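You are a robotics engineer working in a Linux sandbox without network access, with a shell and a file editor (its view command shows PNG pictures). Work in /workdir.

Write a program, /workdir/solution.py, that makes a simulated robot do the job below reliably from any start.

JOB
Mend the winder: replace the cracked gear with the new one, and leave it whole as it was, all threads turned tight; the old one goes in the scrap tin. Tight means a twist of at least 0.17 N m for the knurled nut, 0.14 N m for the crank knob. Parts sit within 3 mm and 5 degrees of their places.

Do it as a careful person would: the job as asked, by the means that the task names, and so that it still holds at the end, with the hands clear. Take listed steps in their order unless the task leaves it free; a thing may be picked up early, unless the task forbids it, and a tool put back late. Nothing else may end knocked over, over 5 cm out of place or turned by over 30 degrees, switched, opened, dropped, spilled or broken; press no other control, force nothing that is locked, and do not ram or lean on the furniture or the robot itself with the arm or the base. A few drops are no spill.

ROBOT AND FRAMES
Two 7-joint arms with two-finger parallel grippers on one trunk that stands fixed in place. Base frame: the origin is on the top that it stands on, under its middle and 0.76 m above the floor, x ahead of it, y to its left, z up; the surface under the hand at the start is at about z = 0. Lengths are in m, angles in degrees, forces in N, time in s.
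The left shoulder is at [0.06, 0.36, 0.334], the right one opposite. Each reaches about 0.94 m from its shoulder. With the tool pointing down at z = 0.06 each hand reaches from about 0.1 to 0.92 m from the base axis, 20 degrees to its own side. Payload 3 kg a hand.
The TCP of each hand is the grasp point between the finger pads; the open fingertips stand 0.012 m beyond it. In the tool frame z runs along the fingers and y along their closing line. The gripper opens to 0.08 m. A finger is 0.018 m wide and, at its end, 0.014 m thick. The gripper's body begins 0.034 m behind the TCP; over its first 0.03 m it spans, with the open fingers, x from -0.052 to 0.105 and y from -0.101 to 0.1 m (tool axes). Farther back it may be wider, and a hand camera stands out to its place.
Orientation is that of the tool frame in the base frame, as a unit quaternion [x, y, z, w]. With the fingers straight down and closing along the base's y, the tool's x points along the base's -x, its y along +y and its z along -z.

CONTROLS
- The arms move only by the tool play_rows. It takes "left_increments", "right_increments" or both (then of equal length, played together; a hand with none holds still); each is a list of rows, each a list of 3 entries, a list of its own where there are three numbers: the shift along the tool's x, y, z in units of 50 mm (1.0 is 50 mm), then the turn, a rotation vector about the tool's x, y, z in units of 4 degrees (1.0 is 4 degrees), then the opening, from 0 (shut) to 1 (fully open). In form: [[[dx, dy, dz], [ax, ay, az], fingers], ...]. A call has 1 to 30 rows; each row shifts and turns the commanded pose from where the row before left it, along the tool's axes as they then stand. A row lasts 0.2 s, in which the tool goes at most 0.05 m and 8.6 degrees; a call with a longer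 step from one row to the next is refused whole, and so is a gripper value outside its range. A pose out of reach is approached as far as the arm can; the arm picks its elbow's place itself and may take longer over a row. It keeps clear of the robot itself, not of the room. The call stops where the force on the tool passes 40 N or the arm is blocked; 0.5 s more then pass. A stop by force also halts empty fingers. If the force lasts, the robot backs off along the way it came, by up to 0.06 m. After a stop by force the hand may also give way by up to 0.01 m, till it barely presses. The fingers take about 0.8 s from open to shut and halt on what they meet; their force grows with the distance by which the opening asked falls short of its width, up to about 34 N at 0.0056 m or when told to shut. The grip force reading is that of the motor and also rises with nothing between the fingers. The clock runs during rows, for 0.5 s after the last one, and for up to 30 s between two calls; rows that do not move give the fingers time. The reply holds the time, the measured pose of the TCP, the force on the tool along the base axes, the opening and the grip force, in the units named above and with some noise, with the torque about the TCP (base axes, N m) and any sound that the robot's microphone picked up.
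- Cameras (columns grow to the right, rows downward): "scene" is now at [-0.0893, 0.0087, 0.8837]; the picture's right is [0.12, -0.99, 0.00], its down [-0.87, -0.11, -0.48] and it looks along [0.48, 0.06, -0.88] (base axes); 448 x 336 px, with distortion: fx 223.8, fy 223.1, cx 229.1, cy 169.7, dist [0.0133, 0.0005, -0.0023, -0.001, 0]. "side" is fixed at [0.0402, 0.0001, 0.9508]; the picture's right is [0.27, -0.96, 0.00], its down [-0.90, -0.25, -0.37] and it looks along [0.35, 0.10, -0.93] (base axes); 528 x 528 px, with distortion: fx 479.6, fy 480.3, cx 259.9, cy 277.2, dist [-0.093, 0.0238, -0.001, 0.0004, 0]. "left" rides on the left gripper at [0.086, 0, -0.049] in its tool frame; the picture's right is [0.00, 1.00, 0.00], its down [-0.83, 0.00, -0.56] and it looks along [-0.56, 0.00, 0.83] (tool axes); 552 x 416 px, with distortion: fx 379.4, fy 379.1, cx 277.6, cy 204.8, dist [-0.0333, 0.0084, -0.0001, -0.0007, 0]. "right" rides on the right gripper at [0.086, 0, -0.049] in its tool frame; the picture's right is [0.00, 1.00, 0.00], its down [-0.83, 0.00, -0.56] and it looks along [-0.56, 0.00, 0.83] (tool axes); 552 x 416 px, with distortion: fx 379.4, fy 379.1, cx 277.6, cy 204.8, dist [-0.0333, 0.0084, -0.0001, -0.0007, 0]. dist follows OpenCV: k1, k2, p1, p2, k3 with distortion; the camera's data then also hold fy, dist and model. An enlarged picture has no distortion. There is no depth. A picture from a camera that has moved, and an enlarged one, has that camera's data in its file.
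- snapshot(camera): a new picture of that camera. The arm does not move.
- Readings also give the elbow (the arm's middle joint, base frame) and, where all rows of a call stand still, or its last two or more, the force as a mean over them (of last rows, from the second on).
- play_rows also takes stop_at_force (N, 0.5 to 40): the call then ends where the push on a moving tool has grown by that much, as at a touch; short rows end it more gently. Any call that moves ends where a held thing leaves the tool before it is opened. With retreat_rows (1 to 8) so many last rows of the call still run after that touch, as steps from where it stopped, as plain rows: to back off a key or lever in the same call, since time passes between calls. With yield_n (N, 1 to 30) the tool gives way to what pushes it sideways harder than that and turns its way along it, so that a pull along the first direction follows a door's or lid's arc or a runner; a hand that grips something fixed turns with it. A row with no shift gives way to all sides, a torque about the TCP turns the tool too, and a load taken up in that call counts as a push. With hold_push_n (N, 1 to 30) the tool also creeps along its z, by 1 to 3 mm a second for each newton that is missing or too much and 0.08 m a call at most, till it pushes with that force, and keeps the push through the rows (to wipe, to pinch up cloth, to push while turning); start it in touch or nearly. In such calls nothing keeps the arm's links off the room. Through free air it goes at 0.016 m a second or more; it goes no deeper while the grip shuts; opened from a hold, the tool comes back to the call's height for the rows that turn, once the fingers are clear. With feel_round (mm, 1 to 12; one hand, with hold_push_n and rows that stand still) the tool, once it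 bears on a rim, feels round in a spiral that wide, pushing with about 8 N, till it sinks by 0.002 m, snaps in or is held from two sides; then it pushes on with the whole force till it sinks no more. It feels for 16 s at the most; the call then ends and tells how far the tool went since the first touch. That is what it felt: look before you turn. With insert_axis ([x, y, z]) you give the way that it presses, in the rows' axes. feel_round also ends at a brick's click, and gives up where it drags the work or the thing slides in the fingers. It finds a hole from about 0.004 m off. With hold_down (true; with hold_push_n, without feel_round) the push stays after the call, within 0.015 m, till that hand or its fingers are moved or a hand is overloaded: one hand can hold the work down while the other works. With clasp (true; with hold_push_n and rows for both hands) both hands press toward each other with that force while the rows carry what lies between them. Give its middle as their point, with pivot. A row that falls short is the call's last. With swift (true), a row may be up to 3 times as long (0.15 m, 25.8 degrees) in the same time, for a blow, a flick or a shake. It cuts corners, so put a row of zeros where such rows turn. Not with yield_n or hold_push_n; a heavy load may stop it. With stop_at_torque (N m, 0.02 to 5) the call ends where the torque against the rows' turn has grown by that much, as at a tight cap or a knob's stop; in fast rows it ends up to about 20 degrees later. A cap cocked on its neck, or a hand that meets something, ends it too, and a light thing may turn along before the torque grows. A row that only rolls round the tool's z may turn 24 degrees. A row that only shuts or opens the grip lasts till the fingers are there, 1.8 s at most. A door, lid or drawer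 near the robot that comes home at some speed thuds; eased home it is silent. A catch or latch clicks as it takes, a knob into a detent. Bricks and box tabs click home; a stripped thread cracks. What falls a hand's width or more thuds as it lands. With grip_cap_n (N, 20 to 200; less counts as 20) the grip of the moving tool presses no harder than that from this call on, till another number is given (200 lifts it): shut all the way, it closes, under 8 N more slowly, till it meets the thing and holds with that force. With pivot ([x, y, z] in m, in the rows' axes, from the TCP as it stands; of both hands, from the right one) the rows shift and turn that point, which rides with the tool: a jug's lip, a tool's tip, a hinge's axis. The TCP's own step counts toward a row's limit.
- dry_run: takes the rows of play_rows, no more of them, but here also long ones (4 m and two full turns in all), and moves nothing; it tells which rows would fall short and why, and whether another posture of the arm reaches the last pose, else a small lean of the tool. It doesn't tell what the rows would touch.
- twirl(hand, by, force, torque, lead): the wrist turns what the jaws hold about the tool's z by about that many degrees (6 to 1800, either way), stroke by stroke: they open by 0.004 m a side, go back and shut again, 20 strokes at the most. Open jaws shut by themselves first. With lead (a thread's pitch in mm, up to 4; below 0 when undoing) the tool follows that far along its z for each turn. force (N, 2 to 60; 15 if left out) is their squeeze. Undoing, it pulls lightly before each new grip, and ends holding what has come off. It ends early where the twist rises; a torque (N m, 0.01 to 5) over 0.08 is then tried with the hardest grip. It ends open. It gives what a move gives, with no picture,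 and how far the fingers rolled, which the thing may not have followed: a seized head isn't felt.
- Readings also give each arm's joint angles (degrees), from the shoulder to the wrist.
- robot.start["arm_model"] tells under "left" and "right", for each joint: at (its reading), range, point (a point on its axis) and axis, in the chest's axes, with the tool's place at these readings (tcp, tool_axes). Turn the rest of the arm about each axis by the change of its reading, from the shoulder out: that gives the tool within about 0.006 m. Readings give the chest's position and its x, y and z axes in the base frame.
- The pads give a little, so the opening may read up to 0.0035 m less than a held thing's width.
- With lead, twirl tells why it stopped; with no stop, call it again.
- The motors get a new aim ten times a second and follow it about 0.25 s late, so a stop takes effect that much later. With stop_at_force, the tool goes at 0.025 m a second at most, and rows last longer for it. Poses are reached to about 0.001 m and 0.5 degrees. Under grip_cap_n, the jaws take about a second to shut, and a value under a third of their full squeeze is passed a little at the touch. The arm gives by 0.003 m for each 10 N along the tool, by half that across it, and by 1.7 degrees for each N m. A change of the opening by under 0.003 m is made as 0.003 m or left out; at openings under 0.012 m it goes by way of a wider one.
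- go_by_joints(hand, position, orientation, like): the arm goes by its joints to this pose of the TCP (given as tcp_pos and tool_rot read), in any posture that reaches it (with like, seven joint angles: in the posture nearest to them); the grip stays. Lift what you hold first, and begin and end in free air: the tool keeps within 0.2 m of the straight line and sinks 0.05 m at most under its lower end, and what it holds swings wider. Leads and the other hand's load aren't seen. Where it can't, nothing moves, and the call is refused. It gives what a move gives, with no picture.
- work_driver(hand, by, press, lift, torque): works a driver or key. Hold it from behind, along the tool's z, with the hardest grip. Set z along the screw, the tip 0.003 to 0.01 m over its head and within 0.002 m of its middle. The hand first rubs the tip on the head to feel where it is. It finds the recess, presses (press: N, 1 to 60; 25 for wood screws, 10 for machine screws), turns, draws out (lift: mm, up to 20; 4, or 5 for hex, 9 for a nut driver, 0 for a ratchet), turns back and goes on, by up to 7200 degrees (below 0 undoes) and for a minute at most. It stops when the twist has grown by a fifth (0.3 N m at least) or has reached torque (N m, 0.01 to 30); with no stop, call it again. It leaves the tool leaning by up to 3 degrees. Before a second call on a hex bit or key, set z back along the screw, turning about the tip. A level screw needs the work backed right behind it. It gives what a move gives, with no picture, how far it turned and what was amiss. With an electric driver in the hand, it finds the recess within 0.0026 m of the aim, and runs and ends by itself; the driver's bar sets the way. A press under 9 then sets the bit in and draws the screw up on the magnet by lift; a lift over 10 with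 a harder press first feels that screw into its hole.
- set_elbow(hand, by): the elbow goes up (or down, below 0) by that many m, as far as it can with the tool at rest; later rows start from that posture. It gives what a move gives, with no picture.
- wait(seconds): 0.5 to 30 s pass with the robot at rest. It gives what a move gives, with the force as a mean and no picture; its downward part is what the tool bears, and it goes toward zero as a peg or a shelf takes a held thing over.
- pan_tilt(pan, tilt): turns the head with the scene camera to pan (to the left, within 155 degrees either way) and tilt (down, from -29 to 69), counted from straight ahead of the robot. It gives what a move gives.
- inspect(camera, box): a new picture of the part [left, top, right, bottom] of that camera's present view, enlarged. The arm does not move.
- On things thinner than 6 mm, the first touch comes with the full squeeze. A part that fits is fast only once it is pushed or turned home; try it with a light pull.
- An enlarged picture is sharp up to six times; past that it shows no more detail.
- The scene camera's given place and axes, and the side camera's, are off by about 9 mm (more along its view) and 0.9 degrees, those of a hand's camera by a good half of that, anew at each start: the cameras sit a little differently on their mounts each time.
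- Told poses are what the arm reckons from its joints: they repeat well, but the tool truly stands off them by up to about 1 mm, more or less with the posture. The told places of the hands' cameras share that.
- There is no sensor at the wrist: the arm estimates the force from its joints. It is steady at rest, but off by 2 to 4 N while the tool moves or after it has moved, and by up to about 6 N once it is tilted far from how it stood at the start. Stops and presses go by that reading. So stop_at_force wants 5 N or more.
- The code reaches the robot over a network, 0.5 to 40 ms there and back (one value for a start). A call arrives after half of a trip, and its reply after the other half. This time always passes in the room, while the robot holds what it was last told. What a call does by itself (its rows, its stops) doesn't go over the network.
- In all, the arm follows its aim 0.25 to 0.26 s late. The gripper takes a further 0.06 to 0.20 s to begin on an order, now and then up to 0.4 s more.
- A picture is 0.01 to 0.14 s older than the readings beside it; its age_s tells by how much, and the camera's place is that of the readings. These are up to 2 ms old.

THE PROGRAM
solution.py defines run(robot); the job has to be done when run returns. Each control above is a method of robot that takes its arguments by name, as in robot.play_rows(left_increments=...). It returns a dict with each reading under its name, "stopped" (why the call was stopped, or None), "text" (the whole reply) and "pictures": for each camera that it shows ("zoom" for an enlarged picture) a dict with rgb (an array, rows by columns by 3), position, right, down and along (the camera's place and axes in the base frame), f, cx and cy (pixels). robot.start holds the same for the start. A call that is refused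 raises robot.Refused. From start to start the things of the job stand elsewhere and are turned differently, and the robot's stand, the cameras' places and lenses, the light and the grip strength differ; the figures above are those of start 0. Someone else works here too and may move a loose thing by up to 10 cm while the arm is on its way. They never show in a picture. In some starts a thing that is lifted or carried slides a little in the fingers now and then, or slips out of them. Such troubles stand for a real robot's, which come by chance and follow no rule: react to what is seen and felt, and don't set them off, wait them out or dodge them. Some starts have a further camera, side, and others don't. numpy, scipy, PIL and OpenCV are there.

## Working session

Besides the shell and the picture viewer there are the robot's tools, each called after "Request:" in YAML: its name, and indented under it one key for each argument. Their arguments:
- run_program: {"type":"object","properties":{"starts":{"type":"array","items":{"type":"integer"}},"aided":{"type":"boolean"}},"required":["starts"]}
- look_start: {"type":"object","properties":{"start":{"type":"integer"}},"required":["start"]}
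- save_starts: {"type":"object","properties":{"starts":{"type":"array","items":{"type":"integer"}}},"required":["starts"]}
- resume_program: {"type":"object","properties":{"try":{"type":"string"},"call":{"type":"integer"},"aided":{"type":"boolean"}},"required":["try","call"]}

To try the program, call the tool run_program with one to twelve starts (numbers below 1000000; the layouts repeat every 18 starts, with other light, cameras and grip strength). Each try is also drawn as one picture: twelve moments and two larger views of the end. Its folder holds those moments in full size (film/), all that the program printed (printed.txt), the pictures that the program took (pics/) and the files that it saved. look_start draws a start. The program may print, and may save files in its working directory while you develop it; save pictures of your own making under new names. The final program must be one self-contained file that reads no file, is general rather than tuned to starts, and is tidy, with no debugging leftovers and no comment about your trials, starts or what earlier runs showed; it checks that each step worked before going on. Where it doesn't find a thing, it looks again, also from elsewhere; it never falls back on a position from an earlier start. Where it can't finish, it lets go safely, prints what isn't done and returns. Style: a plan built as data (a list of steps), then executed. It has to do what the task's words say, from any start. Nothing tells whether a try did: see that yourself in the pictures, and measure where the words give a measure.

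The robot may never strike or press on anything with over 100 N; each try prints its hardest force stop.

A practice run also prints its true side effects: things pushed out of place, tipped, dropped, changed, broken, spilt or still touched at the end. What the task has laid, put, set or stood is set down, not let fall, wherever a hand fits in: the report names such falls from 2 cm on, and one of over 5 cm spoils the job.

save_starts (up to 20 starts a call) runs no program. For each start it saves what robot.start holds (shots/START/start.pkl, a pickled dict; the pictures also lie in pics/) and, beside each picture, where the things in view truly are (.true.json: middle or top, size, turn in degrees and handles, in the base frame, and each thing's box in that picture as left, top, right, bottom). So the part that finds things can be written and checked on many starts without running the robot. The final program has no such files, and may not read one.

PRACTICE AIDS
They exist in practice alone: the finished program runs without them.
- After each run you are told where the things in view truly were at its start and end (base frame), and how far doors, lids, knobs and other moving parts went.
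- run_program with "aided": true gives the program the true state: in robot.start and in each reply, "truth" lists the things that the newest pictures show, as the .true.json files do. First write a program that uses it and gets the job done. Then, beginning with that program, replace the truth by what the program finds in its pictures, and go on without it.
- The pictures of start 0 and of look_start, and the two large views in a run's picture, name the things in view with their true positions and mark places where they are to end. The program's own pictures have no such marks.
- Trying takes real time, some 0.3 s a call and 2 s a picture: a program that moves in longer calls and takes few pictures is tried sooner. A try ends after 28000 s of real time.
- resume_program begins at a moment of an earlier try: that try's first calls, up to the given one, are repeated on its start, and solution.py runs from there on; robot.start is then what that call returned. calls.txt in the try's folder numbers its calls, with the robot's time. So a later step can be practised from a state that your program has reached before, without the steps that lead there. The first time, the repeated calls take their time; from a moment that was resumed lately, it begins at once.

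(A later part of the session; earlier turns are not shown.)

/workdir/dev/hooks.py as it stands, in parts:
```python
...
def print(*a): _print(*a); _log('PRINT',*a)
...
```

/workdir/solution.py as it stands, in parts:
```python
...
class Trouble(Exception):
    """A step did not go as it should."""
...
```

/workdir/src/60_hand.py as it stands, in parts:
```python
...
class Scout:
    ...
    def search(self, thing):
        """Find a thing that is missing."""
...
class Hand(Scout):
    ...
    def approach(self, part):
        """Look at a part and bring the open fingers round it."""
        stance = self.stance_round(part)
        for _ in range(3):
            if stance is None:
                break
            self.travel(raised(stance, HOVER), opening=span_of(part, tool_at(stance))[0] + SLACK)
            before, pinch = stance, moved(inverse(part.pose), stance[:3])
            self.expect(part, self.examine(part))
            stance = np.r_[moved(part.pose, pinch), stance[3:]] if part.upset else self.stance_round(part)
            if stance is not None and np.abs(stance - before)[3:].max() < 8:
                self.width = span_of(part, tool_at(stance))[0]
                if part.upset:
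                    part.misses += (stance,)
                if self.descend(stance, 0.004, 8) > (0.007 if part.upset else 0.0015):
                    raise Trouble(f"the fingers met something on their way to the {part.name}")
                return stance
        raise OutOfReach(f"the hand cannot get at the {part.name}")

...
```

```bash
cd /workdir; python3 - <<'E'
import re,glob
import numpy as np
rows=[]
for f in sorted(glob.glob('runs/0[2-4]*/log.txt')):
    L=open(f).read().split('\n')
    for i,l in enumerate(L):
        m=re.search(r"play +(\d+) \{'stop_at_force': 8\} at \[([^]]*)\] e \[([^]]*)\].*J \[([^]]*)\]",l)
        if m:
            at=list(map(float,m[2].split())); e=list(map(float,m[3].split())); J=list(map(float,m[4].split()))
            if len(J)!=7: continue
            stopped='TXT' in L[i-1] and 'stopped' in L[i-1]
            lim='limit at 40' in L[i-1]
            rows.append((f.split('/')[1],at,e,J,stopped,lim))
print(len(rows))
low=[r for r in rows if r[3][5]<14]
print('J6<14:',len(low),'stopped',sum(r[4] for r in low))
hi=[r for r in rows if r[3][5]>=14]
print('J6>=14:',len(hi),'stopped',sum(r[4] for r in hi))
for r in low[:60]: print(r[0],r[1],'ez',r[2][2],[int(x) for x in r[3]],'STOP' if r[4] else '','40N' if r[5] else '', round(np.hypot(r[1][0]-60,r[1][1]+360)))
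E
```

```text
454
J6<14: 27 stopped 5
J6>=14: 427 stopped 8
040_start10 [324.5, -38.1, 25.7, 89.9, -0.0] ez -0.4 [31, 21, 14, 150, -26, 11, -20]   417
040_start103 [295.4, -169.9, 26.8, 89.6, -0.2] ez 0.1 [38, 12, 1, 170, 0, -2, -50]   303
040_start108 [295.0, -69.9, 26.8, 89.8, 0.2] ez 0.1 [36, 16, 9, 158, -24, 7, -22]   373
040_start15 [295.2, -169.8, 27.4, 90.0, 0.1] ez 0.4 [32, 12, -2, 169, -32, 0, -27]   302
040_start17 [295.3, -220.9, 26.8, 90.2, 0.2] ez 0.1 [-83, -19, 136, 165, 86, 13, -122]   273
040_start17 [251.7, 28.7, 14.7, 90.3, 0.1] ez 0.1 [51, 23, 9, 147, -19, 11, -12]   433
040_start17 [497.3, 15.8, 16.2, 0.3, -11.8] ez -0.2 [50, 35, -9, 125, -13, 12, 56]   577
040_start17 [498.9, -172.4, 15.3, 30.2, -11.9] ez 0.2 [28, 28, 3, 142, 49, -2, -48]   477
040_start6 [294.4, -69.8, 26.6, 89.9, -0.2] ez -0.6 [38, 16, 8, 158, -20, 6, -24]   373
040_start62 [245.0, -120.4, 26.9, 89.8, 0.0] ez 0.5 [44, 12, -1, 168, -34, -1, -13]   303
040_start70 [294.8, -69.9, 26.1, 89.8, 0.2] ez -0.0 [43, 16, 5, 158, -15, 6, -28]   373
047_start14 [380.7, -114.6, 41.9, -0.2, 0.1] ez 0.2 [52, 16, -11, 154, 15, 12, 27]   404
047_start14 [387.7, 5.0, 47.6, 185.8, 12.2] ez 0.6 [40, 22, 3, 140, -48, 12, -96]   491
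047_start17 [454.9, -182.7, 40.8, 0.1, -0.1] ez 0.4 [25, 18, -1, 149, 0, 13, 24]   433
047_start17 [421.1, -150.9, 16.5, 147.6, -0.1] ez 0.5 [34, 21, -2, 150, 7, 8, -123]   417
047_start4 [321.8, 84.7, 68.4, 82.3, -25.9] ez 0.3 [23, 28, 34, 146, 8, -12, -40]   516
047_start4 [299.6, -47.1, 17.3, 39.4, -0.1] ez 0.3 [74, 21, -14, 153, 34, 9, -12]   394
047_start4 [221.1, 67.3, 18.8, 22.8, -25.8] ez -0.0 [121, 37, -38, 150, 10, -11, 58]   457
047_start7 [247.6, -61.3, 32.2, 15.1, -11.9] ez 14.3 [-80, -22, 133, 161, -54, -10, 96] STOP  353
047_start7 [295.4, -81.0, 19.5, 58.4, 0.1] ez 0.0 [81, 20, -20, 156, 49, 9, -45]   365
047_start7 [316.4, -82.3, 18.5, 89.3, -12.2] ez 0.1 [39, 21, 17, 150, 89, 1, -124]   378
047_start7 [231.4, -96.0, 25.4, 63.1, 0.1] ez 8.5 [60, 13, 0, 168, 12, -1, -14] STOP 40N 315
047_start7 [232.0, -96.1, 25.3, 63.3, -0.1] ez 8.4 [58, 13, 1, 168, 6, -1, -10] STOP 40N 315
047_start7 [232.6, -95.5, 25.6, 62.9, -0.2] ez 8.7 [57, 13, 0, 168, -1, -1, -6] STOP  316
047_start7 [232.8, -96.0, 25.1, 63.3, -0.2] ez 8.2 [58, 13, -2, 168, -2, -1, -5] STOP  316
047_start7 [232.4, -95.7, 17.2, 63.3, 0.1] ez 0.3 [57, 15, -1, 168, -4, -2, -4]   316
047_start7 [171.7, -40.7, 18.2, 48.2, -25.9] ez 0.2 [144, 36, -49, 151, 158, 13, -102]   338
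```

```bash
cd /workdir; cat runs/032_*/printed.txt runs/04[126]_*/printed.txt | grep -v "holds a twist\|is mended" | sed -E 's/[0-9]+/N/g' | sort | uniq -c | sort -rn | head -40; echo; grep -l "met something" runs/0[3-4]*/printed.txt
```

```text
     10 screw home left nut: the left nut does not come tight
      6 put on crank: the fingers did not shut on the crank
      6 put on crank: the crank is not to be seen where it should be
      4 put on crank: stopped in row N (right hand): the held thing left the tool; the commanded pose is now the measured one
      3 put on left nut: stopped in row N (right hand): the held thing left the tool; the commanded pose is now the measured one
      2 take off plate: stopped in row N (right hand): the held thing left the tool; the commanded pose is now the measured one
      2 take off left nut: the arm fell short
      2 put on plate: the plate did not come up freely
      2 put on new gear: the new gear is not to be seen where it should be
      2 put on new gear: the fingers did not shut on the new gear
      2 put on crank: the crank is nowhere to be seen
      1 take off plate: the arm fell short
      1 take off left nut: stopped in row N (right hand): the held thing left the tool; the commanded pose is now the measured one
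      1 screw home right nut: the right nut does not come tight
      1 put on right nut: the right nut is not to be seen where it should be
      1 put on right nut: the fingers met something on their way to the right nut
      1 put on knob: the knob has slid in the fingers
      1 put on crank: the arm fell short
      1 put on cone: the cone is not to be seen where it should be
      1 not done: screw home left nut, put on right nut, screw home right nut, put on crank, put on knob, screw home knob, put on cone, turn back crank, withdraw
      1 not done: put on crank, put on knob, screw home knob, put on cone, turn back crank, withdraw
      1 find new gear: the new gear is nowhere to be seen

runs/031_start48/printed.txt
runs/036_start66/printed.txt
runs/037_start61/printed.txt
runs/038_start63/printed.txt
runs/041_start209/printed.txt
runs/047_start7/printed.txt
```

```bash
cd /workdir; sed -n '925,975p' runs/047_start7/log.txt | cut -c1-250 | grep -v "ROUND" | tail -32; echo ...; sed -n '975,2923p' runs/047_start7/log.txt | grep -v " dry: " | cut -c1-220 | grep -v ROUND | head -30
```

```text
[2568 1592 c1145]   play 16  at [210.3 -16.6 170.9  -0.   -0.2] e [ 0.5  0.4 -0.1 -0.  -0.2] F [-0.6  1.4 -1. ] Mz 0.18 op 0.0801 0.0 J [ -7. -55.  80. 154.  64.  63.  22.]
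[2600 1592 c1146] 094_out2_crank NOT SEEN [(97, 0.28), (81, 0.18), (83, 0.16), (98, 0.15), (99, 0.1)] [238.2 -46.3  17.7] y5.8 l97.8 mid [206.92 -38.11  14.42] U TRUE [0.201, -0.051, 0.022] y138.0 t88 [0.0, 0.043] 58.0s
[2620 1623 c1148]   play 4  at [178.3 -36.9 169.7   0.   -0. ] e [-0.   0.1  0.2  0.  -0. ] F [1.8 1.9 0.3] Mz 0.26 op 0.0801 0.0 J [  3. -57.  76. 160.  66.  64.  24.]
[2623 1627 c1151]   play 16  at [178.4 -37.3 169.4 105.    0.2] e [ 0.  -0.4 -0.1 -0.   0.2] F [ 1.2  0.7 -0.9] Mz 0.16 op 0.0801 0.0 J [ 10. -40.  69. 162.  52.  50. -72.]
[2626 1630 c1154]   play 16  at [178.1 -36.8 169.4 210.    0.1] e [-0.3  0.2 -0.1  0.   0.1] F [ 1.9  1.3 -1.3] Mz 0.02 op 0.0801 0.1 J [  26.  -27.   51.  164.   34.   39. -164.]
[2665 1630 c1155] 095_out2_crank OK [(87, 0.71), (108, 0.21), (71, 0.19), (81, 0.13), (107, 0.12), (99, 0.12)] [234.7 -48.8  23.7] y-58.6 l87.6 mid [202.62 -39.54  23.86] U TRUE [0.201, -0.051, 0.022] y138.0 t88 [0.0, 0.043] 65.2s
[2692 1667 c1159]   play 24  at [171.3 -40.3  77.9  48.1 -26.4] e [ 0.1  0.3  0.  -0.1 -0.4] F [0.7 0.1 1.1] Mz 0.02 op 0.0308 0.1 J [ 151.   22.  -62.  153.  163.    3. -118.]
[2693 1667 c1160] 096_crank OK sup [0.95] [235.3 -48.5  23.6] y-55.9 l88.2 d [ 0.1  0.2 -0.6] y-0.5 l0.5 base d [ 0. -0.  0.] y-0.0 TRUE [0.201, -0.051, 0.022] y138.0 t88 [0.0, 0.043] 1.3s
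[2697 1671 c1161]   play 15 {'stop_at_force': 8} at [171.7 -40.7  18.2  48.2 -25.9] e [-0.1 -0.5  0.2 -0.   0.1] F [0.  0.2 0.5] Mz 0.15 op 0.0308 0.1 J [ 144.   36.  -49.  151.  158.   13. -102.]
[2700 1672 c1162]   play 1 {'grip_cap_n': 200} at [171.7 -40.7  18.2  48.2 -25.9] e [-0.1 -0.5  0.2  0.   0.1] F [0.1 0.2 0.6] Mz 0.15 op 0.019 45.1 J [ 144.   36.  -49.  151.  158.   13. -102.]
[2701 1672 c1163] 097_hand_crank sup 0.86 shift [ 0.01  0.13 -0.17] turn [-0.14  0.23 -0.14] TRUE [0.201, -0.051, 0.022] y138.0 t88 [0.0, 0.043]
[2704 1674 c1164]   play 6 {'stop_at_force': 15} at [171.8 -41.   44.8  48.2 -25.9] e [ 0.  -0.8 -0.2 -0.   0.1] F [ 0.3  1.2 -2.6] Mz -0.01 op 0.019 45.0 J [ 147.   30.  -54.  153.  156.    9. -103.]
[2711 1678 c1170]   TXT ['right hand out of reach, approached as far as the arm can: row 9 (row 9: joint 5, 6 at its end (1 is at the sh']
[2711 1678 c1170]   play 16  at [222.3 -60.2  74.7  27.3   7.1] e [-65.4  25.1  -1.1  27.1 -42.9] F [-0.2  1.7 -0.3] Mz 0.14 op 0.019 44.2 J [  34.   27.   30.  130.  164.  -33. -132.]
[2711 1678 c1170] PRINT on again crank: the arm fell short
[2712 1679 c1171]   play 3  at [222.3 -60.3  74.7  27.2   7.1] e [ 0.  -0.   0.  -0.1  0. ] F [-0.2  1.5 -0.1] Mz 0.17 op 0.019 44.8 J [  34.   27.   30.  130.  164.  -33. -132.]
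[2713 1680 c1172]   TXT ['right hand out of reach, approached as far as the arm can: row 2 (row 2: joint 5, 6 at its end (1 is at the sh']
[2713 1680 c1172]   play 6 {'stop_at_force': 15} at [220.9 -61.5  77.6  27.2   6.7] e [ -1.4  -1.2 -24.   -0.1  -0.4] F [ 1.1  1.4 -2.2] Mz -0.04 op 0.019 45.3 J [  34.   26.   30.  130.  163.  -33. -131.]
[2713 1680 c1173]   dry: right hand would fall short: row 1, 2, 3 (row 1: joint 5, 6 at its end (1 is at the shoulder); short by 0.02 m and 1.0 degrees; another posture of the arm reach
[2714 1680 c1174]   dry: right hand would fall short: row 4, 5 (row 4: joint 5, 6 at its end (1 is at the shoulder); short by 0.258 m and 0.0 degrees; another posture of the arm reaches
[2714 1680 c1175]   dry: right hand would fall short: row 2, 3, 4, 5 (row 2: joint 5, 6 at its end (1 is at the shoulder); short by 0.032 m and 1.0 degrees; another posture of the arm r
[2714 1680 c1176]   dry: right hand would fall short: row 1, 2, 4, 5 (row 1: joint 5, 6 at its end (1 is at the shoulder); short by 0.014 m and 0.0 degrees; another posture of the arm r
[2714 1680 c1177]   dry: right hand would fall short: row 2, 3, 4, 5 (row 2: joint 5, 6 at its end (1 is at the shoulder); short by 0.093 m and 0.0 degrees; another posture of the arm r
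[2714 1680 c1178]   dry: right hand would fall short: row 3, 4, 5 (row 3: joint 5, 6 at its end (1 is at the shoulder); short by 0.011 m and 0.0 degrees; another posture of the arm reac
[2714 1680 c1179]   dry: right hand would fall short: row 1, 2, 3, 4, 5 (row 1: joint 5, 6 at its end (1 is at the shoulder); short by 0.024 m and 0.0 degrees; another posture of the ar
[2714 1680 c1180]   dry: right hand would fall short: row 2, 3, 4, 5 (row 2: joint 5, 6 at its end (1 is at the shoulder); short by 0.088 m and 0.0 degrees; another posture of the arm r
[2714 1680 c1181]   dry: right hand would fall short: row 1, 2, 3, 4, 5 (row 1: joint 5, 6 at its end (1 is at the shoulder); short by 0.02 m and 1.0 degrees; another posture of the arm
[2714 1680 c1182]   dry: right hand would fall short: row 1, 2, 3, 4, 5 (row 1: joint 5, 6 at its end (1 is at the shoulder); short by 0.009 m and 1.0 degrees; another posture of the ar
[2715 1680 c1183]   dry: right hand would fall short: row 2, 3, 4, 5, 6, 7 (row 2: joint 5, 6 at its end (1 is at the shoulder); short by 0.088 m and 0.0 degrees; another posture of the
[2715 1680 c1184]   dry: right hand would fall short: row 1, 2, 3 (row 1: joint 5, 6 at its end (1 is at the shoulder); short by 0.02 m and 1.0 degrees; another posture of the arm reach
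[2715 1680 c1185]   dry: right hand would fall short: row 4, 5 (row 4: joint 5, 6 at its end (1 is at the shoulder); short by 0.258 m and 0.0 degrees; another posture of the arm reaches
[2715 1680 c1186]   dry: right hand would fall short: row 2, 3, 4, 5 (row 2: joint 5, 6 at its end (1 is at the shoulder); short by 0.032 m and 1.0 degrees; another posture of the arm r
...
[2720 1682 c1217]   TXT ['right hand out of reach, approached as far as the arm can: row 1 (row 1: joint 5, 6 at its end (1 is at the sh']
[2720 1682 c1217]   play 21  at [221.  -62.7  82.6  27.3   6.3] e [   0.2   -1.2 -277.4    0.1   -0.4] F [-0.8  1.9 -2.6] Mz 0.16 op 0.019 45.0 J [  34.   26.   30.  131.  164.  -33. -131.]
[2720 1682 c1217] UNTWIST [  34.   26.   30.  130.  163.  -33. -131.] -> [  34.   26.   30.  131.  164.  -33. -131.] [221.  -62.7  82.6  27.3   6.3]
[2851 1682 c1833] PRINT on again crank: there is no room for the crank
[2852 1704 c1834]   play 3  at [221.  -62.6  82.5  27.3   6.3] e [ 0.   0.1 -0.1  0.   0. ] F [-0.8  2.  -2.8] Mz 0.17 op 0.019 45.0 J [  34.   26.   30.  131.  164.  -33. -131.]
[2853 1706 c1835]   TXT ['right hand out of reach, approached as far as the arm can: row 3 (row 3: joint 5, 6 at its end (1 is at the sh']
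[2853 1706 c1835]   play 6 {'stop_at_force': 15} at [220.3 -63.1  89.5  27.2   6. ] e [ -0.7  -0.4 -20.1  -0.1  -0.2] F [ 0.9  2.3 -3.2] Mz 0.03 op 0.019 45.4 J [  33.   24.   31.  132.  164.  -33. -132.]
[2860 1708 c1880]   TXT ['right hand out of reach, approached as far as the arm can: row 1 (row 1: joint 5, 6 at its end (1 is at the sh']
[2860 1708 c1880]   play 20  at [219.2 -64.4  94.4  27.3   5.4] e [  -1.1   -1.3 -265.6    0.1   -0.6] F [ 0.4  1.1 -2.5] Mz -0.05 op 0.019 44.8 J [  32.   23.   32.  132.  165.  -33. -132.]
[2860 1708 c1880] UNTWIST [  33.   24.   31.  132.  164.  -33. -132.] -> [  32.   23.   32.  132.  165.  -33. -132.] [219.2 -64.4  94.4  27.3   5.4]
[3007 1708 c2496] PRINT on again crank: there is no room for the crank
[3007 1708 c2496] === STAND DOWN
[3008 1729 c2497]   play 3  at [219.3 -64.3  94.3  27.3   5.4] e [ 0.1  0.1 -0.1  0.   0. ] F [ 0.4  1.1 -2.5] Mz -0.05 op 0.019 45.0 J [  32.   23.   32.  132.  165.  -33. -132.]
[3010 1730 c2498]   TXT ['right hand out of reach, approached as far as the arm can: row 2 (row 2: joint 5, 6 at its end (1 is at the sh']
[3010 1730 c2498]   play 6 {'stop_at_force': 15} at [218.1 -65.5  97.3  27.3   4.8] e [ -1.1  -1.1 -24.1   0.   -0.6] F [-0.2  2.3 -1.8] Mz 0.08 op 0.019 45.0 J [  33.   22.   32.  133.  164.  -33. -131.]
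[3185 1756 c3115]   TXT ['stopped in row 25 (right hand): the force on the tool changed by as much as was asked; the commanded pose now ']
[3185 1756 c3115]   play 28 {'stop_at_force': 6} at [218.6 -65.3  18.1  27.2   4.6] e [ 0.6  0.2 10.  -0.1 -0.2] F [0.7 0.7 0. ] Mz 0.19 op 0.019 45.2 J [  37.   34.   30.  132.  147.  -25. -112.]
[3188 1758 c3116]   play 5  at [218.4 -65.5  78.1  27.2   4.8] e [-0.2 -0.2  0.  -0.   0.3] F [ 0.9  1.9 -0.9] Mz 0.19 op 0.03 0.0 J [  26.   27.   41.  134.  153.  -32. -119.]
[3189 1758 c3123] PRINT not done: on again crank, withdraw
```

```bash
cd /workdir; python3 - <<'E'
p='src/60_hand.py'
s=open(p).read()
old='''(0.007 if part.upset else 0.0015):
                    raise Trouble(f"the fingers met something on their way to the {part.name}")'''
new='''(0.007 if part.upset else 0.0015):
                    part.missing = not part.mounted
                    raise Trouble(f"the fingers met something on their way to the {part.name}")'''
assert s.count(old)==1
open(p,'w').write(s.replace(old,new))
E
dev/build.sh final; cp solution.py dev/sol_final_c.py; cp -r src dev/src_v10; python3 -m pyflakes solution.py 2>&1 | head; awk 'length>120' solution.py | wc -l; grep -n "open(\|truth\|pickle\|STOP\|RESUME" solution.py; head -30 solution.py
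```

```text
2016 solution.py
python3.13: No module named pyflakes
0
"""Mend the wool winder: take it apart, change the cracked gear and build it up again.

The right hand does the work. Every part is found by fitting the edges of its shape to pictures
from the hand's camera, whose mount is first calibrated on the winder itself. Shapes are given in
millimetres; all else is in metres, degrees and newtons.
"""
from contextlib import suppress
from dataclasses import dataclass, replace
from itertools import islice, product

import cv2
import numpy as np
from scipy.optimize import least_squares
from scipy.spatial.transform import Rotation

MM = 0.001
UP = np.array([0.0, 0.0, 1.0])


class Trouble(Exception):
    """A step did not go as it should."""


class OutOfReach(Trouble):
    """The arm cannot get to where it is wanted."""


# ---------------------------------------------------------------- frames

def frame(x=0.0, y=0.0, z=0.0, yaw=0.0):
```

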